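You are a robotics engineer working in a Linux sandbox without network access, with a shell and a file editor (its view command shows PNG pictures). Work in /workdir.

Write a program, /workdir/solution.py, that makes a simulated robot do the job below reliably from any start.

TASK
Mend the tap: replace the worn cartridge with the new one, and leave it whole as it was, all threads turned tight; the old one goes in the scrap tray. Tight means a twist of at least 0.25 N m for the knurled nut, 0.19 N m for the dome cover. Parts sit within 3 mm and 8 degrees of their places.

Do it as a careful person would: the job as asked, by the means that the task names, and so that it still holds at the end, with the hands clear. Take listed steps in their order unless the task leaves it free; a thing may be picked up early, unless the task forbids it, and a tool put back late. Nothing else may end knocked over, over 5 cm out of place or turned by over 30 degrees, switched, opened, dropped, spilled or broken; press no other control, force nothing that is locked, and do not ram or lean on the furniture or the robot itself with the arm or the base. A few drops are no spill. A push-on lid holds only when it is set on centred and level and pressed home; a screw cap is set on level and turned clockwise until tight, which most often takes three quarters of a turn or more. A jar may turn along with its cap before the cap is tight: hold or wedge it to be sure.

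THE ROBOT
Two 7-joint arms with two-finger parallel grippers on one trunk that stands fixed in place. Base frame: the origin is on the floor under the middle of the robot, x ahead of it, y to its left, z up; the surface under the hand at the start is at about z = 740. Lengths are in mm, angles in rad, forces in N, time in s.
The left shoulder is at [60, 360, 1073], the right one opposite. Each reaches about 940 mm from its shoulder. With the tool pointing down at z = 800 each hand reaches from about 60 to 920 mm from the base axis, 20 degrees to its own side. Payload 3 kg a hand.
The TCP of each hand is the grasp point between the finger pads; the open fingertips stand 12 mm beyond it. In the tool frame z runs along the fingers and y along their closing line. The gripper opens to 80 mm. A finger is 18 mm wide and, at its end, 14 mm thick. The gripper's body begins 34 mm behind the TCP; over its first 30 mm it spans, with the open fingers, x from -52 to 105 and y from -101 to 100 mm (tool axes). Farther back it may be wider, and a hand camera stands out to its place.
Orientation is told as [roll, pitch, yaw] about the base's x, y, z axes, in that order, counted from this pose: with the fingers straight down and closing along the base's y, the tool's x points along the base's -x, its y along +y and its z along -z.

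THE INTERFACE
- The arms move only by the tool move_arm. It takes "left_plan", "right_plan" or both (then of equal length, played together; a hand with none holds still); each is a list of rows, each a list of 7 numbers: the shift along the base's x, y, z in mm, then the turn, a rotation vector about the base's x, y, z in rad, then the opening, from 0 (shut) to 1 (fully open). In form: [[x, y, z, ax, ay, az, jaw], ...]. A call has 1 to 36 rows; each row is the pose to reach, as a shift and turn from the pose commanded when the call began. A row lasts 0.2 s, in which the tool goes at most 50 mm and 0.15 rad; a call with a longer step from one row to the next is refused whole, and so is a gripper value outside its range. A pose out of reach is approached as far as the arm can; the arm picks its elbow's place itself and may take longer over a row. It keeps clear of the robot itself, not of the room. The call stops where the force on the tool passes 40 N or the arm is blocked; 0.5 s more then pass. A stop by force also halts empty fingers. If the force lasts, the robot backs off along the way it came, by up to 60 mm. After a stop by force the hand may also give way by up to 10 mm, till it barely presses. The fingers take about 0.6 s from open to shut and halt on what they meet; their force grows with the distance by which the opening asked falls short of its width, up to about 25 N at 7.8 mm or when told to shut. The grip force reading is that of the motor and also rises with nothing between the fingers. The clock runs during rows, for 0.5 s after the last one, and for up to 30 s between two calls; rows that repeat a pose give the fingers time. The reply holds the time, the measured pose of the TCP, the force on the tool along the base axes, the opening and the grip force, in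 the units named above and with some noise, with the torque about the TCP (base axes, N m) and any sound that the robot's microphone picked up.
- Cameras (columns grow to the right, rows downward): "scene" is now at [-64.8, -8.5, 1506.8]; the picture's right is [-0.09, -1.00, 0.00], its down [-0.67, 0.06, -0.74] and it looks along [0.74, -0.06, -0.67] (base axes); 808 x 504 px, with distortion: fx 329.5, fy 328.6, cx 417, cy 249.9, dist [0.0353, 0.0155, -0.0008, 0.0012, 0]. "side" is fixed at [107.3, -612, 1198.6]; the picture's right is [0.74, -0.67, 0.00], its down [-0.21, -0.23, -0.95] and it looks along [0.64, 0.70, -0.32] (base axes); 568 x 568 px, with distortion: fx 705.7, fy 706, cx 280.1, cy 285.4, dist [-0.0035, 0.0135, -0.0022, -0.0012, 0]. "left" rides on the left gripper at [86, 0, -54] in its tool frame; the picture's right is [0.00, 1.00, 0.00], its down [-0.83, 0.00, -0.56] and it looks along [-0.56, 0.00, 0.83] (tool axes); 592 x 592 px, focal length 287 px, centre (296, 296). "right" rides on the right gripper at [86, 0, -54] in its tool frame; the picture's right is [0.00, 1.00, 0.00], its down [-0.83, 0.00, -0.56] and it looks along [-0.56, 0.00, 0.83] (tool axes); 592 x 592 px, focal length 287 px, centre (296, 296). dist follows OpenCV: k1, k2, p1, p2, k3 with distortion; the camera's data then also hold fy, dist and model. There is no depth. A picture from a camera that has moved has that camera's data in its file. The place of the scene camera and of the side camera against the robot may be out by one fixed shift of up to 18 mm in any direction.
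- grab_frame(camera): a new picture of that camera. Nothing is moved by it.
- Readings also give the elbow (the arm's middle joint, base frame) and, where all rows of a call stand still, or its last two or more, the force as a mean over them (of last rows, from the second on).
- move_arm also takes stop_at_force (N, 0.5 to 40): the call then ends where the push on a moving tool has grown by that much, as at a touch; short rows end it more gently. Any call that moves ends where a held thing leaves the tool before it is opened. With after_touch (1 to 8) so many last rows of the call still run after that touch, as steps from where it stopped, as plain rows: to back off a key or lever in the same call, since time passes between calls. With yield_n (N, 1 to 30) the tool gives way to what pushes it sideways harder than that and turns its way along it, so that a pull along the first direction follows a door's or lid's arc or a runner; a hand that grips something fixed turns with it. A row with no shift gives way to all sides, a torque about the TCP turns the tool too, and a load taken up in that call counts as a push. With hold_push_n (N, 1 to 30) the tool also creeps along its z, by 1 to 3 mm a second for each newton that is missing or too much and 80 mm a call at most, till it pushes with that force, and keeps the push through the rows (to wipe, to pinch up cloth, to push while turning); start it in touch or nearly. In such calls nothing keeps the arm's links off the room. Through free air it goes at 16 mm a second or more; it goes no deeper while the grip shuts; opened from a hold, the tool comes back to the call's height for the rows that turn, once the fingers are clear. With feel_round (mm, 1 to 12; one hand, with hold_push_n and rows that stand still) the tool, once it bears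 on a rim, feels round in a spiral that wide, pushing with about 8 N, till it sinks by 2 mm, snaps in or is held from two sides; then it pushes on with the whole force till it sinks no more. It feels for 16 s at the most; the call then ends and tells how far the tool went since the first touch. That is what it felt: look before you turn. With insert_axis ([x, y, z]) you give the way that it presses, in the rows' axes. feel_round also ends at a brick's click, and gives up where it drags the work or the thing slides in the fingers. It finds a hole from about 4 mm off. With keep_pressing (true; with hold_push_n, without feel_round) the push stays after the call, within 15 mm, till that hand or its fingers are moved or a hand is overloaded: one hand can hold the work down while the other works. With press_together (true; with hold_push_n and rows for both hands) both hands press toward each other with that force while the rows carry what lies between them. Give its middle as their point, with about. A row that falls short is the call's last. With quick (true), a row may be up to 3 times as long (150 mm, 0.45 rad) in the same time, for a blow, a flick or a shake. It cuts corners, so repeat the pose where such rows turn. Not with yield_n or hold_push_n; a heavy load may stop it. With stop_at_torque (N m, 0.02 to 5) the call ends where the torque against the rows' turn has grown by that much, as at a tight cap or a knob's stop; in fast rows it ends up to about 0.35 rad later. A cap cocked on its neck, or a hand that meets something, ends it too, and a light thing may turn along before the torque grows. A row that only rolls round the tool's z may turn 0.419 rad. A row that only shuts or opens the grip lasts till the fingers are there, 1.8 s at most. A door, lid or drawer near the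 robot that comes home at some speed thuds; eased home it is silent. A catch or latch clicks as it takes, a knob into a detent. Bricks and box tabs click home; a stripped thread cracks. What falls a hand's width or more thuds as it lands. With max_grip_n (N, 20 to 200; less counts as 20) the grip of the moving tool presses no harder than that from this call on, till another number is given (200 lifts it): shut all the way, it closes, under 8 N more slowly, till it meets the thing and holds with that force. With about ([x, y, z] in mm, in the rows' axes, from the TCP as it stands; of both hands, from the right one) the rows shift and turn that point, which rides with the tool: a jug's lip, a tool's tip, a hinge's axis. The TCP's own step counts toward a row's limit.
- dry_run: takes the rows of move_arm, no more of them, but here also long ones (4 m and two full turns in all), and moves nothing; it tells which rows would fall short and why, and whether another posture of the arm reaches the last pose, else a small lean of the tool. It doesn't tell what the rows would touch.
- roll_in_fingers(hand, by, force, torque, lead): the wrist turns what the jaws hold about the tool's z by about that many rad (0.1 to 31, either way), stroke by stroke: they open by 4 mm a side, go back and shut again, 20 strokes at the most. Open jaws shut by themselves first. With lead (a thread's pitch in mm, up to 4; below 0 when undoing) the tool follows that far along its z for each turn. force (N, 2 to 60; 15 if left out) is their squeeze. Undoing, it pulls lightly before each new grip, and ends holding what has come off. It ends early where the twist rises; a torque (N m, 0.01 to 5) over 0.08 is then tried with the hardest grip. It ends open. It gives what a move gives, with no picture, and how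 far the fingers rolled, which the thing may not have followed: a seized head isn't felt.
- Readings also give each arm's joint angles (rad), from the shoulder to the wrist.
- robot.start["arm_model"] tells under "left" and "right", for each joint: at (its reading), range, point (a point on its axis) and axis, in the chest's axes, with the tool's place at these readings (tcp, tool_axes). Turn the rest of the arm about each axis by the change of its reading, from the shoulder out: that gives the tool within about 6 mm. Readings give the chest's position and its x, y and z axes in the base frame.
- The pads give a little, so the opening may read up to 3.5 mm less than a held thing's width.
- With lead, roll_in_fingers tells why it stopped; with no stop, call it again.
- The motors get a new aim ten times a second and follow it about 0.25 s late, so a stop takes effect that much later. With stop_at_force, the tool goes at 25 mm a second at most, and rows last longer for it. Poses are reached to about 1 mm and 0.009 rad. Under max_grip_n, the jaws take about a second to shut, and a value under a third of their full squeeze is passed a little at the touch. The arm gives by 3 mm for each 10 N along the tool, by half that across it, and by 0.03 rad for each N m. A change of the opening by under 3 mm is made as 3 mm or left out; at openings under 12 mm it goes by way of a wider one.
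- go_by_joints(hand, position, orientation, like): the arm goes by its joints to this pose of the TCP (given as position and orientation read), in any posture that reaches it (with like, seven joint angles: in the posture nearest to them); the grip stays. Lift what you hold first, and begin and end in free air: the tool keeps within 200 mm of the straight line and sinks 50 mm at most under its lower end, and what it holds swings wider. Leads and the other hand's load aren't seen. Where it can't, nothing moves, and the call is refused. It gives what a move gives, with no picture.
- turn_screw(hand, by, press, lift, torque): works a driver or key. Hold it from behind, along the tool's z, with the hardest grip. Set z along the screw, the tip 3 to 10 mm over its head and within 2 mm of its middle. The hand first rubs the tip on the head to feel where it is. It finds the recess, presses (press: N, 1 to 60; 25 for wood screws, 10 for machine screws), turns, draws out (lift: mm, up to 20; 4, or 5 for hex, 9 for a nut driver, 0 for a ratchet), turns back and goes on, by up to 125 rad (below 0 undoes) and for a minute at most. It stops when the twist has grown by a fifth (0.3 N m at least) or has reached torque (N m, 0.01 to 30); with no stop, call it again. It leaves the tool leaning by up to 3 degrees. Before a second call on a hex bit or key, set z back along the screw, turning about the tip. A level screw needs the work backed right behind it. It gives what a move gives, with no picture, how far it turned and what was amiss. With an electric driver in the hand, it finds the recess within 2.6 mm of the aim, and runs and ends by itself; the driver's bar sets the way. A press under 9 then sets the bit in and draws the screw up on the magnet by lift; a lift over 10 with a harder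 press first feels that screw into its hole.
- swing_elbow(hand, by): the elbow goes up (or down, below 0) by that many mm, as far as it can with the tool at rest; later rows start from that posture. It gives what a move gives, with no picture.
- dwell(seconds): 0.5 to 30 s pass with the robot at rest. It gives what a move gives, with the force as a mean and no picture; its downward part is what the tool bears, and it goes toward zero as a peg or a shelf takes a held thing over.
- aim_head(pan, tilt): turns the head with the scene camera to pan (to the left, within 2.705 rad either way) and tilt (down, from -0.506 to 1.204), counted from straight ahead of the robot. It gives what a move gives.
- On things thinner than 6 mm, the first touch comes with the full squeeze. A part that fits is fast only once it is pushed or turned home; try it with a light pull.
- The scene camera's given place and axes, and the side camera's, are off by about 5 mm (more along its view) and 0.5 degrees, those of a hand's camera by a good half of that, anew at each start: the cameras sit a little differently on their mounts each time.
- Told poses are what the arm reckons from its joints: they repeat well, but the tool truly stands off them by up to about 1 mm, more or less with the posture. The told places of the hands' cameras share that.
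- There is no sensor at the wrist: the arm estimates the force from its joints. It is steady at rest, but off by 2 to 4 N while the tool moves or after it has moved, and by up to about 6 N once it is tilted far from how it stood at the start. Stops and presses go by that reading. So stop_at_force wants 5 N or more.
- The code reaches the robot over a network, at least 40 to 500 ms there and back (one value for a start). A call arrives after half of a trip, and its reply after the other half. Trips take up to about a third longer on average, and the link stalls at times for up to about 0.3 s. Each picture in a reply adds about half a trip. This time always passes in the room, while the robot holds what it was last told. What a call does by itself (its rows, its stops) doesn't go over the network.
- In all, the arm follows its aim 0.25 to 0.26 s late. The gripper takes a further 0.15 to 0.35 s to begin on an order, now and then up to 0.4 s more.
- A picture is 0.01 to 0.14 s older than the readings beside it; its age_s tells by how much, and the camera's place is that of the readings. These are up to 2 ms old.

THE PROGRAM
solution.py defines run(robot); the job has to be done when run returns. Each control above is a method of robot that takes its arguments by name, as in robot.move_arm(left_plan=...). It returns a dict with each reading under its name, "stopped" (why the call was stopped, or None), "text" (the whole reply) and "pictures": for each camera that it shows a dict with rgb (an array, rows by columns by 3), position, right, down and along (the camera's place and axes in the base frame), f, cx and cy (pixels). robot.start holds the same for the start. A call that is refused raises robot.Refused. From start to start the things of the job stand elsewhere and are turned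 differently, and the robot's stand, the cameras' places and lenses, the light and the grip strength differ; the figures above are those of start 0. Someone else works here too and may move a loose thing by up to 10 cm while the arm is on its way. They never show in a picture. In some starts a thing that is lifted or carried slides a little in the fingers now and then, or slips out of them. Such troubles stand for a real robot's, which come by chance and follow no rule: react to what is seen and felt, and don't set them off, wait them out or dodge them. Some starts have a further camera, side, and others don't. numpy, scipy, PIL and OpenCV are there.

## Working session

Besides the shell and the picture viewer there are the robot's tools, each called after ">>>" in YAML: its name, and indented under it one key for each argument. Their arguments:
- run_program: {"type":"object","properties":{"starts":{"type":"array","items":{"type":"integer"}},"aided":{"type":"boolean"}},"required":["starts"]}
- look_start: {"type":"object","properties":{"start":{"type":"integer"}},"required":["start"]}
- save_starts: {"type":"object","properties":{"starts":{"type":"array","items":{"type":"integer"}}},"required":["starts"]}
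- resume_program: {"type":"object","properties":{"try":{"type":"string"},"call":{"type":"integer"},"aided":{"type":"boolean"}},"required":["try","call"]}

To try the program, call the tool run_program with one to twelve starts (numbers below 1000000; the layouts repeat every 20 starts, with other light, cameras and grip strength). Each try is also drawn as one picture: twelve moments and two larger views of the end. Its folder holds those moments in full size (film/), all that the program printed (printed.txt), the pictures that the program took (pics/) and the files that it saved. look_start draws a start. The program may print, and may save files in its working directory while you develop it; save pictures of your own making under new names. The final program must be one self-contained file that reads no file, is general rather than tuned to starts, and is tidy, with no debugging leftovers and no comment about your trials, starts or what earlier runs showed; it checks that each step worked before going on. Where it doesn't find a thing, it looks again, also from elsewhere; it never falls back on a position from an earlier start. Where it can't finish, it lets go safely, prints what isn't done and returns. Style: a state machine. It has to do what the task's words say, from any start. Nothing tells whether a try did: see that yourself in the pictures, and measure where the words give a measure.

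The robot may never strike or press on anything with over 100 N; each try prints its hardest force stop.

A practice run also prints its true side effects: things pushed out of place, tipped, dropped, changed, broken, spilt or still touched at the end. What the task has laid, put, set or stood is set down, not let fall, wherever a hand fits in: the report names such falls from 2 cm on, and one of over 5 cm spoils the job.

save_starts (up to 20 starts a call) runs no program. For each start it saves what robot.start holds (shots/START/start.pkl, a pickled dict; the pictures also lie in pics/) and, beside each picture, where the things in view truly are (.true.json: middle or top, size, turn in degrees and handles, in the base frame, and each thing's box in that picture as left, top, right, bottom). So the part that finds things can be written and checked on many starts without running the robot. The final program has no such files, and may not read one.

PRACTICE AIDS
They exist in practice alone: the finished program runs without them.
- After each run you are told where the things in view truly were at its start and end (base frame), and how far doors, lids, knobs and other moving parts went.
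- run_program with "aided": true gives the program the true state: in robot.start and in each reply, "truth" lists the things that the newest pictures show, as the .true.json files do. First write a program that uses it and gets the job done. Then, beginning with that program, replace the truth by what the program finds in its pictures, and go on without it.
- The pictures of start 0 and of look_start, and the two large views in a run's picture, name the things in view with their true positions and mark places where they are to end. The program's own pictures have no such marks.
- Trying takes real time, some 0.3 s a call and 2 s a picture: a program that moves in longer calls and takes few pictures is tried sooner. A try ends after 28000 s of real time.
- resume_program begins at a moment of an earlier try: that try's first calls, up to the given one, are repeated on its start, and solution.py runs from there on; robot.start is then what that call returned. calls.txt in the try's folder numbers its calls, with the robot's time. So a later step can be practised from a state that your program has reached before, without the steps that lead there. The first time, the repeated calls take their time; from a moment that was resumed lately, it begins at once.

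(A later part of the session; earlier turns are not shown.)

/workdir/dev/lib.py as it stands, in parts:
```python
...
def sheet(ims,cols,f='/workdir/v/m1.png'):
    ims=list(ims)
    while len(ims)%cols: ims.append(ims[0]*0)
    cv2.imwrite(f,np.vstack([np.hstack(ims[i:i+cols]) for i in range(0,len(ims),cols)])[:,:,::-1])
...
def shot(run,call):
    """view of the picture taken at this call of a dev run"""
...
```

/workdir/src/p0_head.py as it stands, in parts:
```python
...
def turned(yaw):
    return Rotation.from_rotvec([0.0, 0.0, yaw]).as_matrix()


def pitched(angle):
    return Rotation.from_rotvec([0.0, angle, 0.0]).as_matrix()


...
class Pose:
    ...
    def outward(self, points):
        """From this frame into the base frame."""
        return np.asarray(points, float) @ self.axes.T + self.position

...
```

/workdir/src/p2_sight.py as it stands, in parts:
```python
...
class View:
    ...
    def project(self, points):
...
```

```bash
cd /workdir && grep -n "new cartridge" runs/019_start13/log.txt | cut -c1-220 | head -30; for d in runs/019*; do echo $d; grep -E "(LOCATE|HELD) new" $d/log.txt | sed 's/.*\(LOCATE\|HELD\)/\1/' | sed 's/new cartridge.*ERR/ERR/' | tr '\n' '|'; echo; done
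```

```text
38:  36   64.7 LOCATE new cartridge [ 467.  -181.7  752.5] yaw -102.3 tilt 0.0 ERR [1.7 0.8 0.5] -0.3 truetilt 0
278: 252  367.6 STATE PICK_UP new cartridge left
281: 255  369.4 LOCATE new cartridge [ 465.8 -182.   752.5] yaw -102.1 tilt 0.0 ERR [0.5 1.6 0.5] -0.1 truetilt 0
291: 264  380.1 HELD new cartridge True [ 2.3  0.8 -1.5] tilt 0.7 | [ 467.8 -183.5  763. ] yaw -107.3 tilt 0.7 ERR [ 1.5  0.  -1. ] -5.3 truetilt 0
292: 264  380.1 STATE SEAT new cartridge left
300: 271  388.8 HELD new cartridge True [ 1.4  0.6 -1.4] tilt 1.1 | [641.8  45.  876.5] yaw 177.7 tilt 1.1 ERR [ 0.3 -0.2 -0.5] -7.3 truetilt 0
304: 273  397.2 STATE FASTEN new cartridge left
310: 278  401.2 STATE CHOOSE new cartridge left
runs/019_start0
LOCATE ERR [-0.1 -0.2  0.2] -0.4 truetilt 0|LOCATE ERR [-0.9 -0.2  0.1] -0.2 truetilt 0|LOCATE ERR [-0.2 -0.2  0.2] 0.0 truetilt 0|HELD ERR [ 0.6 -0.8  1. ] -0.2 truetilt 0|HELD ERR [ 0.1 -0.4  0.5] -1.5 truetilt 0|
runs/019_start1
LOCATE ERR [ 0.2 -1.2  0.4] -0.6 truetilt 0|LOCATE ERR [-0.8 -0.8  0.3] -0.0 truetilt 0|HELD ERR [ 0.8 -0.3 -0.6] 0.4 truetilt 1|HELD ERR [ 0.3 -1.2 -0.9] 0.9 truetilt 0|
runs/019_start10
LOCATE ERR [0.5 0.9 0.1] 0.1 truetilt 0|LOCATE ERR [0.6 0.2 0. ] 0.2 truetilt 0|HELD ERR [ 1.5 -0.3 -0.5] 0.4 truetilt 0|HELD ERR [ 2.   0.3 -1. ] 0.2 truetilt 0|
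runs/019_start11
LOCATE ERR [-0.4 -0.1  0.3] -0.3 truetilt 0|LOCATE ERR [0.  0.7 0.4] -0.2 truetilt 0|HELD ERR [ 0.6 -0.3 -0.3] 0.9 truetilt 0|HELD ERR [ 0.4 -1.   0.2] -0.5 truetilt 0|
runs/019_start12
LOCATE ERR [ 0.9 -0.4  0.5] 0.3 truetilt 0|LOCATE ERR [ 0.2 -0.2  0.6] 0.2 truetilt 0|HELD ERR [ 1.3 -0.1  0.5] -1.3 truetilt 0|HELD ERR [ 0.  -0.5  1. ] -4.1 truetilt 0|HELD ERR [ 3.2 -2.2  3.5] -8.1 truetilt 5|HELD ERR [-0.1  0.2  0.5] -8.7 truetilt 1|HELD ERR [ 0.8 -0.7  1.4] -9.4 truetilt 2|LOCATE ERR [ 0.8 -1.   0.7] 0.1 truetilt 0|LOCATE ERR [ 0.8 -0.7  0.7] -0.2 truetilt 0|HELD ERR [ 1.7 -0.3 -0.3] -0.9 truetilt 0|HELD ERR [ 0.1  0.2 -0.2] -0.8 truetilt 1|HELD ERR [-1.   0.2 -0.1] -1.2 truetilt 2|HELD ERR [-0.2  0.1  0.4] -1.4 truetilt 1|HELD ERR [ 2.1 -0.9  0.6] -0.4 truetilt 1|LOCATE ERR [ 1.4 -0.7  0.7] 0.2 truetilt 0|LOCATE ERR [ 1.1 -0.6  0.7] -0.2 truetilt 0|HELD ERR [ 1.7 -0.2  0.2] -0.8 truetilt 0|HELD ERR [-0.   0.  -0.1] -0.5 truetilt 0|HELD ERR [-1.  -0.2  0.6] 0.5 truetilt 2|HELD ERR [ 0.6 -0.2  1.4] -0.9 truetilt 1|HELD ERR [ 2.9 -2.1  0.6] 2.9 truetilt 3|LOCATE ERR [ 1.  -0.5  0.7] -0.0 truetilt 0|LOCATE ERR [ 0.9 -0.2  0.6] -0.0 truetilt 0|HELD ERR [ 1.5 -0.3  0.6] 0.4 truetilt 0|HELD ERR [ 0.  -0.8  0. ] 0.0 truetilt 0|HELD ERR [ 1.4 -0.3  1.1] 0.7 truetilt 3|HELD ERR [ 2.6 -1.2  0.5] 0.4 truetilt 1|LOCATE ERR [ 1.6 -0.3  0.7] -0.1 truetilt 0|LOCATE ERR [ 1.7 -0.3  0.7] -0.3 truetilt 0|HELD ERR [ 1.8 -0.7 -0.6] -0.6 truetilt 0|HELD ERR [-0.5  0.1 -0.1] -0.7 truetilt 0|HELD ERR [1.3 0.9 1.9] 0.2 truetilt 4|HELD ERR [ 2.9 -0.1  0.1] 0.9 truetilt 1|LOCATE ERR [0.6 0.4 0.6] 0.0 truetilt 0|LOCATE ERR [0.5 0.1 0.7] 0.1 truetilt 0|HELD ERR [ 1.  -1.   0.6] 0.4 truetilt 1|HELD ERR [0.3 0.1 0.6] 1.4 truetilt 1|HELD ERR [ 0.1 -0.6 -0. ] 1.9 truetilt 1|HELD ERR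 [-0.2 -0.2  0.6] 1.2 truetilt 0|HELD ERR [ 2.2  0.4 -0.2] -0.1 truetilt 0|LOCATE ERR [ 1.1 -0.3  0.7] -0.8 truetilt 0|LOCATE ERR [ 1.  -0.1  0.7] -0.6 truetilt 0|HELD ERR [ 1.4 -0.5 -0.2] -0.2 truetilt 0|HELD ERR [-0.2 -0.6 -0. ] 1.9 truetilt 0|HELD ERR [-1.3 -1.5  0.2] 1.0 truetilt 2|HELD ERR [ 0.3 -0.7  0.3] 2.3 truetilt 1|LOCATE ERR [1.2 0.  0.7] -0.2 truetilt 0|LOCATE ERR [1.2 0.4 0.6] 0.3 truetilt 0|HELD ERR [ 1.7 -0.6 -0. ] 0.6 truetilt 1|HELD ERR [ 0.6 -0.4 -0.3] 2.1 truetilt 1|HELD ERR [ 1.  -1.3 -0.2] 2.3 truetilt 2|HELD ERR [ 0.4 -1.6 -1.2] 4.2 truetilt 1|HELD ERR [ 1.2 -0.3  0.4] 2.3 truetilt 1|LOCATE ERR [ 1.1 -0.1  0.6] -0.4 truetilt 0|LOCATE ERR [1.1 0.  0.6] -0.7 truetilt 0|HELD ERR [ 1.3 -0.4 -0. ] 1.2 truetilt 0|HELD ERR [ 0.3 -0.9  0.2] 1.4 truetilt 0|HELD ERR [-0.2 -0.3 -0.1] 3.5 truetilt 1|HELD ERR [ 0.4 -1.8  0.4] 3.9 truetilt 2|HELD ERR [ 0.9 -0.6  0.4] 2.2 truetilt 1|LOCATE ERR [ 1.5 -0.   0.7] -0.1 truetilt 0|LOCATE ERR [1.3 0.2 0.7] -0.0 truetilt 0|HELD ERR [ 1.6 -0.2 -0. ] 2.7 truetilt 1|HELD ERR [ 0.5 -0.5 -0.5] 2.3 truetilt 0|HELD ERR [ 1.  -1.5  0.5] -0.4 truetilt 2|HELD ERR [ 1.  -0.6  0.1] 3.3 truetilt 1|HELD ERR [ 1.3 -0.   0.5] 2.5 truetilt 1|LOCATE ERR [ 1.5 -0.1  0.7] -0.4 truetilt 0|LOCATE ERR [1.3 0.1 0.7] -0.6 truetilt 0|HELD ERR [ 1.   0.1 -0.1] 2.5 truetilt 0|HELD ERR [ 0.8 -0.1 -0.8] 3.1 truetilt 0|HELD ERR [-0.1 -0.2 -0.2] 2.7 truetilt 1|HELD ERR [ 0.9 -1.1 -0. ] 3.5 truetilt 1|HELD ERR [ 1.5  0.7 -0.1] -0.6 truetilt 1|LOCATE ERR [ 0.9 -0.1  0.7] 0.3 truetilt 0|LOCATE ERR [ 0.9 -0.1  0.7] 0.2 truetilt 0|HELD ERR [ 1.  -0.3  0.3] 1.9 truetilt 0|HELD ERR [ 0.3 -0.6 -0.4] 2.6 truetilt 0|HELD ERR [ 0.8 -0.6 -0.3] 5.9 truetilt 0|HELD ERR [-0.  -0.   0.3] 5.8 truetilt 1|HELD ERR [0.8 0.3 0.5] 2.4 truetilt 2|LOCATE ERR [1.1 0.2 0.7] 0.3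 truetilt 0|LOCATE ERR [0.8 0.3 0.7] 0.1 truetilt 0|HELD ERR [ 1.2 -0.4  0.4] 0.8 truetilt 0|LOCATE ERR [ -1.5 -37.5  21.7] 91.1 truetilt 90|HELD ERR [ -2.  -36.6  19.7] 93.6 truetilt 90|HELD ERR [1.2 0.5 0.6] -179.0 truetilt 1|LOCATE ERR [1.1 0.4 0.6] -0.2 truetilt 0|LOCATE ERR [1.3 0.3 0.6] -0.2 truetilt 0|HELD ERR [ 0.6  0.2 -0.5] 0.3 truetilt 0|HELD ERR [ 0.8  0.3 -0.5] 0.8 truetilt 0|HELD ERR [2.8 0.5 0.6] -4.6 truetilt 3|HELD ERR [ 1.4 -0.3 -1.2] 1.3 truetilt 1|HELD ERR [ 0.8 -0.5 -0.3] -0.1 truetilt 0|LOCATE ERR [0.5 0.7 0.8] 0.6 truetilt 0|LOCATE ERR [0.2 0.4 0.7] 0.4 truetilt 0|HELD ERR [ 1.  -0.1 -0.4] -0.3 truetilt 0|HELD ERR [ 0.7 -0.2 -0.3] 0.4 truetilt 0|HELD ERR [ 1.4 -0.9 -0.7] 0.5 truetilt 1|HELD ERR [ 0.4 -0.4 -0.9] 1.2 truetilt 1|HELD ERR [1.  0.3 0.6] -0.2 truetilt 0|LOCATE ERR [0.5 0.6 0.7] 0.4 truetilt 0|LOCATE ERR [0.9 0.6 0.7] 0.4 truetilt 0|HELD ERR [ 1.3  0.3 -0.2] -0.1 truetilt 0|HELD ERR [ 1.6 -0.1 -0.1] 0.5 truetilt 1|HELD ERR [ 1.5 -0.4 -0.3] 0.1 truetilt 1|LOCATE ERR [ 1.  -0.1  0.7] -0.5 truetilt 0|LOCATE ERR [1.2 0.1 0.7] 0.1 truetilt 0|HELD ERR [ 1.7 -1.1  0.5] 0.2 truetilt 0|HELD ERR [ 0.9 -0.5 -0.4] 0.6 truetilt 0|HELD ERR [ 1.6 -0.6 -0.4] 8.7 truetilt 1|HELD ERR [ 1.9 -0.9  0.3] 9.2 truetilt 2|HELD ERR [ 0.7 -0.4 -0.3] 5.6 truetilt 1|LOCATE ERR [0.7 0.3 0.7] 0.0 truetilt 0|LOCATE ERR [0.3 0.7 0.7] 0.1 truetilt 0|HELD ERR [ 1.5 -0.4 -0.1] 0.8 truetilt 1|HELD ERR [ 0.8 -1.5 -0.7] -0.2 truetilt 1|HELD ERR [ 1.7 -0.3  0.2] 0.5 truetilt 2|HELD ERR [ 0.9 -0.3  0.2] 0.8 truetilt 1|HELD ERR [ 2.8 -1.3  0.7] -2.2 truetilt 3|LOCATE ERR [0.6 0.6 0.8] -0.2 truetilt 0|LOCATE ERR [0.7 0.6 0.7] -0.1 truetilt 0|HELD ERR [ 0.8 -0.2  0.3] -1.8 truetilt 0|HELD ERR [ 0.7  0.4 -0.8] -0.1 truetilt 0|HELD ERR [3.  0.3 0.4] -0.1 truetilt 3|HELD ERR [ 1.3 -0.5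  0.3] 0.5 truetilt 0|HELD ERR [ 1.8 -1.5  0.6] 0.2 truetilt 1|LOCATE ERR [0.5 0.1 0.8] 0.5 truetilt 0|LOCATE ERR [0.4 0.2 0.7] 0.2 truetilt 0|HELD ERR [ 1.9 -0.9 -1.6] 0.0 truetilt 1|HELD ERR [ 1.  -0.7 -0.3] 0.6 truetilt 1|HELD ERR [ 1.8 -1.1 -0.4] -5.8 truetilt 1|HELD ERR [ 0.7  0.1 -0. ] -2.6 truetilt 2|HELD ERR [-0.1  0.2  0.7] -1.8 truetilt 3|LOCATE ERR [0.7 0.7 0.6] 0.1 truetilt 0|LOCATE ERR [0.7 0.8 0.7] -0.1 truetilt 0|HELD ERR [ 1.1 -0.4 -0.5] 0.3 truetilt 0|HELD ERR [ 1.1 -0.3 -0.7] 0.8 truetilt 0|HELD ERR [ 0.9 -1.  -0.4] 7.3 truetilt 1|HELD ERR [-0.5 -0.8 -0.2] 8.0 truetilt 1|HELD ERR [ 2.  -0.1  0.9] 7.4 truetilt 1|LOCATE ERR [ 0.8 -0.   0.8] 0.0 truetilt 0|LOCATE ERR [0.8 0.1 0.8] -0.1 truetilt 0|HELD ERR [ 1.3 -1.   0.1] 0.8 truetilt 0|HELD ERR [ 1.  -0.  -0.2] 0.9 truetilt 0|HELD ERR [ 0.6 -0.3 -0.2] 4.4 truetilt 0|HELD ERR [ 1.4 -0.4  0.2] 7.7 truetilt 1|HELD ERR [ 1.6 -0.4  0.2] 6.8 truetilt 1|LOCATE ERR [ 0.7 -0.3  0.7] -0.6 truetilt 0|LOCATE ERR [ 0.7 -0.1  0.7] -0.4 truetilt 0|HELD ERR [ 0.8 -0.6  0.1] -2.5 truetilt 0|HELD ERR [ 0.7 -0.3 -0.6] -0.1 truetilt 0|HELD ERR [-0.4  0.2  0.4] 6.0 truetilt 2|HELD ERR [-0.1 -0.4  0.5] 5.4 truetilt 2|HELD ERR [ 2.1 -1.4  0.5] 6.7 truetilt 2|LOCATE ERR [ 1.1 -0.   0.9] 0.2 truetilt 0|LOCATE ERR [1.  0.2 0.7] 0.2 truetilt 0|HELD ERR [ 0.9 -0.2 -0.1] 0.3 truetilt 0|HELD ERR [ 1.1 -0.5 -0.7] 0.7 truetilt 0|HELD ERR [-0.1 -0.9 -0. ] 0.1 truetilt 2|HELD ERR [ 0.9 -0.6 -0.5] 0.8 truetilt 1|HELD ERR [ 3.  -0.2  0.2] -1.5 truetilt 2|LOCATE ERR [0.8 0.5 0.7] -0.3 truetilt 0|LOCATE ERR [0.8 0.4 0.6] -0.1 truetilt 0|HELD ERR [ 1.3 -0.3  0.8] -0.2 truetilt 0|HELD ERR [ 0.3 -0.9 -0.7] 0.8 truetilt 0|HELD ERR [ 0.1 -0.1 -0.3] 1.3 truetilt 1|HELD ERR [-0.1 -0.7 -0.7] 1.2 truetilt 3|HELD ERR [ 1.5 -0.5 -0.1] -0.4 truetilt 0|LOCATE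 ERR [0.9 0.5 0.7] -0.2 truetilt 0|
runs/019_start13
LOCATE ERR [1.7 0.8 0.5] -0.3 truetilt 0|LOCATE ERR [0.5 1.6 0.5] -0.1 truetilt 0|HELD ERR [ 1.5  0.  -1. ] -5.3 truetilt 0|HELD ERR [ 0.3 -0.2 -0.5] -7.3 truetilt 0|
runs/019_start15
LOCATE ERR [0.2 0.3 0.8] -0.5 truetilt 0|LOCATE ERR [0.5 2.1 0.7] -0.4 truetilt 0|LOCATE ERR [0.5 1.  0.8] -0.7 truetilt 0|HELD ERR [ 1.3  0.6 -0.7] -0.2 truetilt 1|HELD ERR [ 1.3  1.5 -0.8] -0.3 truetilt 0|
runs/019_start19
LOCATE ERR [-0.9 -1.5  0.5] -0.5 truetilt 0|LOCATE ERR [-0.9  0.6  0.4] -1.3 truetilt 0|LOCATE ERR [-1.4 -1.7  0.4] -0.6 truetilt 0|HELD ERR [-0.9 -1.2  0.1] -1.0 truetilt 1|HELD ERR [-0.7  0.1 -0.6] -3.2 truetilt 0|
runs/019_start5
LOCATE ERR [0.2 0.3 0.5] -0.1 truetilt 0|
runs/019_start6
LOCATE ERR [ 0.6 -0.5  1. ] 0.4 truetilt 0|LOCATE ERR [ 0.4 -0.5  1. ] 0.4 truetilt 0|HELD ERR [ 1.5 -1.3  0.1] -0.8 truetilt 0|HELD ERR [ 1.9 -1.2  0.3] -0.4 truetilt 0|
runs/019_start7
LOCATE ERR [0.8 0.1 0.6] -0.1 truetilt 0|LOCATE ERR [ 1.4 -0.1  0.7] -0.3 truetilt 0|HELD ERR [ 1.2 -0.5  0.2] -1.4 truetilt 0|HELD ERR [0.7 0.9 0.3] 0.1 truetilt 0|
runs/019_start9
LOCATE ERR [-1.3 -0.3  0.3] -0.5 truetilt 0|LOCATE ERR [-1.3 -0.9  0.2] -0.4 truetilt 0|HELD ERR [-0.4  0.1  0.3] -1.1 truetilt 1|HELD ERR [-0.4 -0.2  0.2] -3.8 truetilt 1|
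```

```bash
cd /workdir && for d in runs/019*; do [ $d = runs/019_start12 ] && continue; echo -n "$d "; grep -E "(LOCATE|HELD) lever" $d/log.txt | sed 's/.*\(LOCATE\|HELD\)/\1/' | sed 's/lever.*ERR \[.*\]//; s/truetilt/t/' | head -9 | tr '\n' '|'; echo; done; grep -n "SINK" runs/019_start1[35]/log.txt runs/019_start[679]/log.txt | cut -c1-120
```

```text
runs/019_start0 HELD  1.3 t 0|HELD  2.1 t 1|LOCATE  0.5 t 0|LOCATE  0.7 t 0|HELD  -2.4 t 1|HELD  -3.9 t 1|
runs/019_start1 HELD  2.3 t 0|HELD  0.2 t 0|LOCATE  0.2 t 0|LOCATE  0.6 t 0|HELD  2.2 t 0|HELD  -1.1 t 0|
runs/019_start10 HELD  -0.5 t 0|HELD  -2.6 t 0|LOCATE  0.1 t 0|LOCATE  0.2 t 0|HELD  0.8 t 0|HELD  -3.7 t 0|
runs/019_start11 HELD  -2.1 t 0|HELD  -2.0 t 0|LOCATE  0.3 t 0|LOCATE  0.5 t 0|HELD  1.3 t 0|HELD  -2.0 t 0|
runs/019_start13 HELD  1.1 t 0|HELD  -0.2 t 0|LOCATE  0.5 t 0|LOCATE  0.6 t 0|HELD  -1.2 t 0|HELD  -1.6 t 0|
runs/019_start15 HELD  -0.1 t 0|HELD  -1.1 t 1|LOCATE  0.4 t 0|LOCATE  0.4 t 0|HELD  -1.3 t 0|HELD  -1.6 t 0|
runs/019_start19 HELD  2.4 t 0|HELD  2.4 t 2|LOCATE  0.5 t 0|LOCATE  0.3 t 0|HELD  0.6 t 0|HELD  -1.4 t 0|
runs/019_start5 HELD  1.0 t 0|LOCATE  -179.6 t 176|LOCATE  178.6 t 176|LOCATE  -178.4 t 176|LOCATE  -175.7 t 176|LOCATE  -177.4 t 176|HELD  -178.7 t 177|HELD  -95.9 t 92|LOCATE  -179.2 t 176|
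runs/019_start6 HELD  2.5 t 0|HELD  3.0 t 3|LOCATE  0.3 t 0|LOCATE  0.5 t 0|HELD  -0.9 t 0|HELD  -1.6 t 0|
runs/019_start7 HELD  -1.7 t 0|HELD  -2.4 t 0|LOCATE  0.4 t 0|LOCATE  0.7 t 0|HELD  0.9 t 0|HELD  -1.7 t 0|
runs/019_start9 HELD  1.2 t 0|HELD  -0.9 t 0|LOCATE  0.8 t 0|LOCATE  0.7 t 0|HELD  0.1 t 0|HELD  -1.8 t 0|
runs/019_start13/log.txt:303: 273  397.2 SINK True foot [-0.3 -0.4 -1.3]
runs/019_start13/log.txt:338: 301  431.0 SINK True foot [-0.3 -0.5 -0.4]
runs/019_start13/log.txt:447: 390  555.3 SINK True foot [ 0.3 -0.4  0. ]
runs/019_start13/log.txt:521: 449  639.1 SINK True foot [-0.6  0.3 -0.7]
runs/019_start15/log.txt:323: 294  427.5 SINK True foot [ 0.3  0.3 -1.1]
runs/019_start15/log.txt:359: 323  465.8 SINK True foot [ 0.2 -0.1 -0.7]
runs/019_start15/log.txt:449: 396  574.7 SINK True foot [-0.2 -0.  -0.3]
runs/019_start15/log.txt:531: 463  665.3 SINK True foot [-1.1  0.2  0.1]
runs/019_start6/log.txt:292: 261  368.1 SINK True foot [ 0.  -0.6 -0.5]
runs/019_start6/log.txt:328: 290  403.8 SINK True foot [-0.5  0.1 -0.1]
runs/019_start6/log.txt:419: 364  511.1 SINK True foot [-0.4  0.2  0.8]
runs/019_start6/log.txt:493: 423  596.0 SINK True foot [ 0.  -0.3  0.1]
runs/019_start7/log.txt:301: 272  442.8 SINK True foot [ 0.5  0.1 -0.4]
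runs/019_start7/log.txt:351: 312  495.4 SINK True foot [-0.4 -0.2  0.2]
runs/019_start7/log.txt:451: 394  625.5 SINK True foot [0.2 0.1 0.6]
runs/019_start7/log.txt:537: 464  729.4 SINK True foot [-0.2 -0.4  0.2]
runs/019_start9/log.txt:317: 289  457.8 SINK True foot [ 0.6  0.3 -0.8]
runs/019_start9/log.txt:352: 317  504.1 SINK True foot [-0.6 -0.2  0.2]
runs/019_start9/log.txt:449: 396  624.6 SINK True foot [-0.  -0.3  0.9]
runs/019_start9/log.txt:525: 457  715.4 SINK True foot [ 0.6 -0.1  0.5]
```

```bash
cd /workdir && sed -n 128,200p runs/019_start12/log.txt | cut -c1-250
```

```text
 120  188.2    move l 6 [0.  0.  0.6] 2.40 {'stop_at_torque': 0.5} -> [639.0, 194.3, 874.3] [-0.004, 0.002, 0.138] F [-2.0, 1.0, -8.7] Mz -0.01 op 54.3 32.2 
 121  188.9    move l 1 [ 0.  0. -3.] 0.00  -> [639.0, 194.3, 874.3] [-0.004, 0.002, 0.138] F [-4.9, 2.5, -0.1] Mz 0.0 op 54.3 32.6 
 122  191.2    move l 2 [0. 0. 0.] 0.00  -> [639.0, 194.3, 874.3] [-0.003, 0.0, 0.142] F [1.0, 1.3, 0.1] Mz -0.04 op 67.3 0.1 
 123  193.0    move l 6 [0. 0. 0.] -2.40  -> [640.4, 194.0, 874.3] [0.0, 0.0, -2.274] F [-0.1, 1.0, -0.4] Mz -0.05 op 67.3 0.0 
 124  194.9    move l 2 [0. 0. 0.] 0.00 {'max_grip_n': 200} -> [640.4, 194.5, 874.4] [-0.002, 0.0, -2.267] F [0.8, 0.9, -0.4] Mz -0.1 op 54.3 32.3 
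 125  195.6    move l 1 [0. 0. 3.] 0.00  -> [640.4, 194.5, 874.4] [-0.002, 0.0, -2.267] F [1.8, -0.1, -8.5] Mz -0.1 op 54.3 32.0 
 126  197.4    move l 6 [0.  0.  0.6] 2.40 {'stop_at_torque': 0.5} -> [640.0, 194.1, 878.6] [-0.002, 0.002, 0.136] F [-1.7, 1.3, -0.3] Mz -0.08 op 54.3 32.0 
 127  198.6    move l 3 [0. 0. 6.] 0.00 {'stop_at_force': 8} -> [639.9, 194.1, 884.3] [-0.002, 0.002, 0.133] F [0.0, -0.3, -1.8] Mz -0.07 op 54.3 32.2 
 128  200.0    move l 8 [ 0.   0.  39.3] 0.00 {'stop_at_force': 11} -> [640.2, 194.5, 905.6] [-0.002, -0.001, 0.129] F [1.6, -0.3, -1.2] Mz -0.16 op 9.1 28.2 ['stopped in row 5 (left hand): the held thing left the tool; the commanded pose is now the 
 128  200.0 PRINT TAKE_OFF: a part has slipped out of the left hand
 128  200.0 STATE RECOVER dome cover left
 129  200.9    move l 2 [0. 0. 0.] -0.00  -> [640.2, 194.5, 905.6] [-0.002, 0.0, 0.127] F [0.4, 0.5, -1.2] Mz 0.02 op 23.2 0.0 
 130  201.9    move l 2 [ 0.  0. 47.] 0.00  -> [639.9, 194.7, 951.9] [-0.002, 0.0, 0.127] F [0.3, 0.8, -0.3] Mz -0.04 op 23.2 0.2 
 130  201.9 STATE CHOOSE dome cover left
 130  201.9 STATE CHECK_PLACE dome cover left
 132  206.6    move l 20 [-10.9 -16.6   0. ] -2.29  -> [629.0, 177.5, 952.7] [0.0, 0.003, -2.164] F [0.1, 1.2, -0.8] Mz -0.13 op 23.2 0.1 
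 133  206.6    picture left
 135  211.4    move l 19 [31.1 17.3  0. ] 2.20  -> [659.9, 194.4, 953.0] [0.0, 0.003, 0.04] F [-1.6, -0.7, -0.5] Mz -0.02 op 23.2 0.0 
 136  211.4    picture left
 136  211.4 ASKEW 0.81 dome cover [640.8 194.9 860.2] axis [-0.01, -0.0, 1.0] tilt 0 mid [640.7 194.9 872.7] | truth {'centre': [640.0, 195.0, 872.0], 'tilt': 0, 'foot_top_z': [859.0, 884.0]}
 136  211.4 LOCATE dome cover [640.8 194.9 860.2] yaw 5.3 tilt 0.4 ERR [ 0.8 -0.1  1.2] 85.3 truetilt 0
 136  211.4 STATE TAKE_OFF dome cover left
 138  235.3    move l 6 [-40.3 179.9  20. ] 0.00  -> [619.7, 374.6, 972.3] [0.002, 0.003, 0.039] F [0.5, 0.6, 0.7] Mz 0.14 op 23.2 0.1 
 139  235.3    picture left
 139  235.3 SPOT [600.2 374.5 752.6]
 141  240.2    move l 20 [ -24.4 -234.6  -20. ] -2.30  -> [596.4, 139.5, 952.9] [0.0, 0.004, -2.267] F [-0.2, 1.7, 0.2] Mz 0.04 op 23.2 0.1 
 142  240.2    picture left
 142  240.2 TAP [640.6 194.1 752.6] yaw -180.0 tilt 0.0 ERR [ 0.6 -0.9  0.6] 0.0 truetilt 0 [0.69, 0.83]
 143  241.9    move l 2 [44.8 53.5  0. ] 0.00  -> [641.1, 194.0, 952.2] [0.0, 0.0, -2.262] F [0.2, -0.5, 0.9] Mz -0.05 op 71.1 0.1 
 144  243.7    move l 2 [  0.   0. -32.] 0.00  -> [640.2, 193.7, 920.7] [0.0, 0.0, -2.264] F [-0.7, 0.8, 1.0] Mz 0.12 op 71.1 0.0 
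 145  246.8    move l 13 [  0.   0. -49.] 0.00 {'stop_at_force': 10} -> [640.3, 194.5, 871.2] [0.0, 0.0, -2.264] F [-0.2, 0.0, 1.2] Mz 0.05 op 71.1 0.1 
 146  248.7    move l 2 [0. 0. 0.] 0.00 {'max_grip_n': 200} -> [640.2, 194.6, 871.3] [0.0, 0.0, -2.264] F [-0.1, -0.1, 1.2] Mz 0.06 op 54.7 31.7 
 147  251.7    move l 12 [0.  0.  0.6] 2.40  -> [640.2, 194.9, 872.2] [-0.002, 0.0, 0.115] F [-2.1, 2.5, 1.5] Mz -0.69 op 54.7 31.8 
 148  252.5    move l 1 [0. 0. 0.] 0.00  -> [640.2, 194.9, 872.2] [-0.002, 0.0, 0.117] F [-1.2, 3.4, 0.7] Mz -0.66 op 54.7 31.8 
 149  253.9    move l 2 [0. 0. 0.] 0.00  -> [640.2, 194.7, 872.0] [-0.002, 0.0, 0.138] F [-0.4, 0.1, 0.1] Mz 0.01 op 66.9 0.1 
 150  255.7    move l 6 [0. 0. 0.] -2.40  -> [640.2, 193.8, 871.9] [0.004, 0.0, -2.269] F [-0.2, -0.2, 0.3] Mz 0.0 op 66.9 0.1 
 151  257.6    move l 2 [0. 0. 0.] 0.00 {'max_grip_n': 200} -> [640.5, 194.8, 871.7] [0.0, 0.003, -2.264] F [-1.0, 3.4, 0.3] Mz -0.05 op 54.7 31.7 
 152  258.3    move l 1 [0. 0. 3.] 0.00  -> [640.6, 194.2, 874.8] [0.0, 0.003, -2.264] F [-1.6, 3.4, -2.3] Mz -0.08 op 54.7 31.9 
 153  260.2    move l 6 [0.  0.  0.6] 2.40 {'stop_at_torque': 0.5} -> [640.6, 194.4, 875.7] [-0.005, 0.0, 0.143] F [0.3, 1.5, 0.1] Mz -0.13 op 54.7 31.8 
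 154  261.4    move l 3 [0. 0. 6.] 0.00 {'stop_at_force': 8} -> [640.5, 194.1, 881.7] [-0.003, 0.0, 0.138] F [0.4, 2.3, -0.7] Mz -0.05 op 54.7 32.2 
 155  263.8    move l 9 [ 0.   0.  41.9] 0.00 {'stop_at_force': 11} -> [640.9, 194.5, 924.0] [-0.003, 0.0, 0.138] F [0.6, 0.3, -1.3] Mz 0.0 op 54.7 32.0 
 156  263.8 TRUTH MOVED old mixer tap [576.0, 195.0, 810.0] -90.0 -> [616.0, 136.0, 810.0] -22.0 0
 156  263.8    picture left
 156  263.8 HELD dome cover False [0.7 0.3 3.4] tilt 0.4 | [641.7 195.  912.4] yaw -180.0 tilt 0.4 ERR [ 0.7 -0.   1.4] 54.0 truetilt 0
 156  263.8 STATE PUT_DOWN dome cover left
 157  263.8 STANCE (array([599.4, 374.4, 764.4]), np.float64(-0.4), np.float64(0.0))
 158  265.1    move l 2 [ 0.  0. 29.] 0.00  -> [640.9, 194.2, 952.8] [-0.003, 0.0, 0.138] F [0.7, 1.1, 0.4] Mz 0.0 op 54.7 32.0 
 159  266.9    move l 6 [-41.2 180.3   0. ] -0.54  -> [599.0, 374.4, 952.4] [-0.002, 0.002, -0.394] F [-1.3, -0.2, 0.0] Mz 0.06 op 54.7 32.0 
 160  268.7    move l 6 [   0.     0.  -143.2] 0.00  -> [599.5, 374.5, 809.7] [0.002, -0.001, -0.401] F [-0.2, 0.9, 0.8] Mz -0.04 op 54.7 31.9 
 161  268.7    picture left
 161  268.7 HELD dome cover False [0.5 0.9 3.2] tilt 0.5 | [600.4 375.2 797.9] yaw 149.1 tilt 0.6 ERR [0.4 0.2 0.9] 54.1 truetilt 0
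 162  269.7    move l 1 [ 0.  -0.6  0. ] 0.00  -> [599.2, 373.7, 809.9] [0.002, -0.001, -0.401] F [-0.3, 1.1, -0.1] Mz -0.07 op 54.7 31.7 
 163  272.9    move l 13 [  0.    0.  -38.7] 0.00 {'stop_at_force': 8} -> [599.2, 373.5, 770.8] [0.002, -0.001, -0.401] F [-0.4, 1.2, 1.5] Mz 0.02 op 54.7 32.2 
 164  275.3    move l 12 [  0.   0. -14.] 0.00 {'stop_at_force': 6} -> [599.3, 373.5, 764.7] [0.0, 0.0, -0.401] F [0.6, 1.7, 1.3] Mz 0.04 op 54.7 32.4 ['stopped in row 10 (left hand): the force on the tool changed by as much as was asked; the command
 165  276.3    move l 2 [ 0.   0.  -2.5] 0.00  -> [599.4, 373.4, 764.6] [0.0, -0.001, -0.401] F [-0.2, 1.7, 6.3] Mz 0.04 op 54.7 32.0 
 166  277.1    move l 1 [0.  0.  2.5] 0.00  -> [599.4, 373.4, 764.7] [0.0, -0.001, -0.401] F [0.2, 1.4, 2.0] Mz 0.04 op 54.7 31.9 
 167  278.6    move l 2 [0. 0. 0.] 0.00  -> [599.4, 373.4, 764.7] [0.0, -0.002, -0.4] F [0.2, 1.4, 1.3] Mz 0.04 op 66.9 0.0 
 168  280.8    move l 8 [  0.    0.  187.9] 0.00  -> [599.2, 373.8, 952.1] [0.0, -0.002, -0.401] F [-0.4, 0.2, -0.2] Mz 0.03 op 66.9 0.1 
 168  280.8 STATE CHECK_PLACE dome cover left
 170  282.0    move l 3 [ 80.2 -33.    0. ] 0.00  -> [679.3, 341.0, 952.8] [0.0, 0.002, -0.4] F [-0.3, 0.9, 0.3] Mz 0.05 op 66.9 0.0 
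 171  282.0    picture left
 171  282.0 LOCATE dome cover [601.1 373.5 752.4] yaw 0.0 tilt 0.0 ERR [ 1.1 -0.5  0.4] -95.0 truetilt 0
 171  282.0 STATE CHOOSE dome cover left
 171  282.0 STATE TAKE_OFF knurled nut left
 173  284.4    move l 6 [-120.5  125.8   20. ] 0.00  -> [558.4, 467.2, 972.5] [0.0, -0.003, -0.401] F [0.9, -0.8, 0.1] Mz -0.06 op 66.9 0.0 
 174  284.4    picture left
 174  284.4 SPOT [540.6 474.1 752.6]
 176  288.4    move l 16 [  36.9 -326.1  -20. ] -1.86  -> [596.5, 141.0, 952.5] [-0.004, 0.0, -2.258] F [-0.5, 3.1, -0.3] Mz -0.11 op 66.9 0.0 
 177  288.4    picture left
 177  288.4 TAP [641.4 195.1 752.6] yaw -176.2 tilt 0.0 ERR [ 1.4 -0.3  0.6] -64.2 truetilt 0 [0.49, 0.83]
 178  289.9    move l 3 [45.4 54.8  0. ] 0.00  -> [641.1, 195.0, 952.5] [-0.002, -0.002, -2.265] F [-0.9, 0.1, -0.5] Mz -0.02 op 63.8 0.1 
 179  290.9    move l 2 [  0.   0. -32.] 0.00  -> [641.1, 195.1, 920.4] [-0.002, 0.0, -2.264] F [-0.1, -0.1, 1.8] Mz 0.04 op 63.8 0.0 
 180  294.1    move l 13 [  0.    0.  -48.5] 0.00 {'stop_at_force': 10} -> [641.6, 195.3, 872.2] [-0.002, 0.0, -2.264] F [-0.2, 0.8, 1.8] Mz 0.04 op 63.8 0.1 
```

```bash
cd /workdir && grep -E "ASKEW|LOCATE lever|STANCE|PRINT|STATE" runs/019_start5/log.txt | sed -n 14,40p | cut -c1-260; ls runs/019_start5/m1[01]*.pkl runs/019_start5/m12*.pkl
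```

```text
 103  171.8 ASKEW 0.44 lever [594.4 131.4 771.4] axis [-1.0, 0.05, 0.01] tilt 90 mid [577.4 132.3 771.5] | truth {'centre': [535.0, 295.0, 765.0], 'tilt': 176, 'foot_top_z': [744.0, 786.0]}
 115  204.7 ASKEW 0.80 lever [526.  256.2 779.9] axis [0.07, 0.02, -1.0] tilt 176 mid [527.1 256.5 762.9] | truth {'centre': [535.0, 295.0, 765.0], 'tilt': 176, 'foot_top_z': [744.0, 786.0]}
 115  204.7 LOCATE lever [526.  256.2 779.9] yaw 78.4 tilt 176.1 ERR [-17.2 -77.2  35.9] -179.6 truetilt 176
 115  204.7 STATE PICK_UP lever left
 119  216.3 STANCE (array([527.8, 258. , 766.4]), np.float64(1.05), np.float64(0.85))
 127  228.9 PRINT PICK_UP: something is in the way of the fingers at the lever
 127  228.9 STATE RECOVER lever left
 128  231.1 STATE CHOOSE lever left
 128  231.1 STATE CHECK_PLACE lever left
 142  254.1 ASKEW 0.84 lever [526.1 256.1 779.8] axis [-0.03, 0.04, -1.0] tilt 177 mid [525.6 256.7 762.8] | truth {'centre': [534.0, 295.0, 765.0], 'tilt': 176, 'foot_top_z': [744.0, 786.0]}
 142  254.1 LOCATE lever [526.1 256.1 779.8] yaw 76.6 tilt 177.5 ERR [-16.1 -77.4  35.8] 178.6 truetilt 176
 142  254.1 STATE PICK_UP lever left
 146  265.0 STANCE (array([526.6, 258.1, 766.3]), np.float64(1.02), np.float64(0.85))
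 154  277.3 PRINT PICK_UP: something is in the way of the fingers at the lever
 154  277.3 STATE RECOVER lever left
 155  279.5 STATE CHOOSE lever left
 155  279.5 STATE CHECK_PLACE lever left
 168  302.1 ASKEW 0.85 lever [525.3 255.9 778.9] axis [0.07, 0.02, -1.0] tilt 176 mid [526.5 256.2 762. ] | truth {'centre': [534.0, 296.0, 765.0], 'tilt': 176, 'foot_top_z': [744.0, 786.0]}
 168  302.1 LOCATE lever [525.3 255.9 778.9] yaw 79.6 tilt 175.8 ERR [-16.9 -78.6  34.9] -178.4 truetilt 176
 168  302.1 STATE PICK_UP lever left
 172  314.0 STANCE (array([527.1, 257.7, 765.6]), np.float64(1.08), np.float64(0.85))
 180  326.6 PRINT PICK_UP: something is in the way of the fingers at the lever
 180  326.6 STATE RECOVER lever left
 181  328.8 STATE CHOOSE lever left
 181  328.8 STATE CHECK_PLACE lever left
 195  352.1 ASKEW 0.87 lever [524.7 256.5 778.7] axis [0.17, -0.15, -0.97] tilt 167 mid [527.7 254.  762.2] | truth {'centre': [534.0, 296.0, 765.0], 'tilt': 176, 'foot_top_z': [744.0, 786.0]}
 195  352.1 LOCATE lever [524.7 256.5 778.7] yaw 82.3 tilt 166.8 ERR [-17.4 -77.9  34.7] -175.7 truetilt 176
runs/019_start5/m100.pkl
runs/019_start5/m103.pkl
runs/019_start5/m106.pkl
runs/019_start5/m109.pkl
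runs/019_start5/m112.pkl
runs/019_start5/m115.pkl
runs/019_start5/m118.pkl
runs/019_start5/m123.pkl
```

```bash
cd /workdir && cat > /tmp/t1.py <<'E'
exec(open('/workdir/dev/lib.py').read())
ims=[]
P=Pose(np.array([526.1,256.1,779.8]),turned(np.radians(77))@np.diag([1,-1,-1.])@pitched(0.06))
for c in (112,115,123,109):
    v=shot('019_start5',c)
    im=cv2.resize(v.rgb,None,fx=2.5,fy=2.5,interpolation=cv2.INTER_CUBIC); u=((v.project(P.outward([30,0,10]))+.5)*2.5).astype(int); h=230
    ims.append(cv2.copyMakeBorder(im,h,h,h,h,0)[u[1]:u[1]+2*h,u[0]:u[0]+2*h])
sheet(ims,2)
E
python /tmp/t1.py
```

```text
(no output)
```

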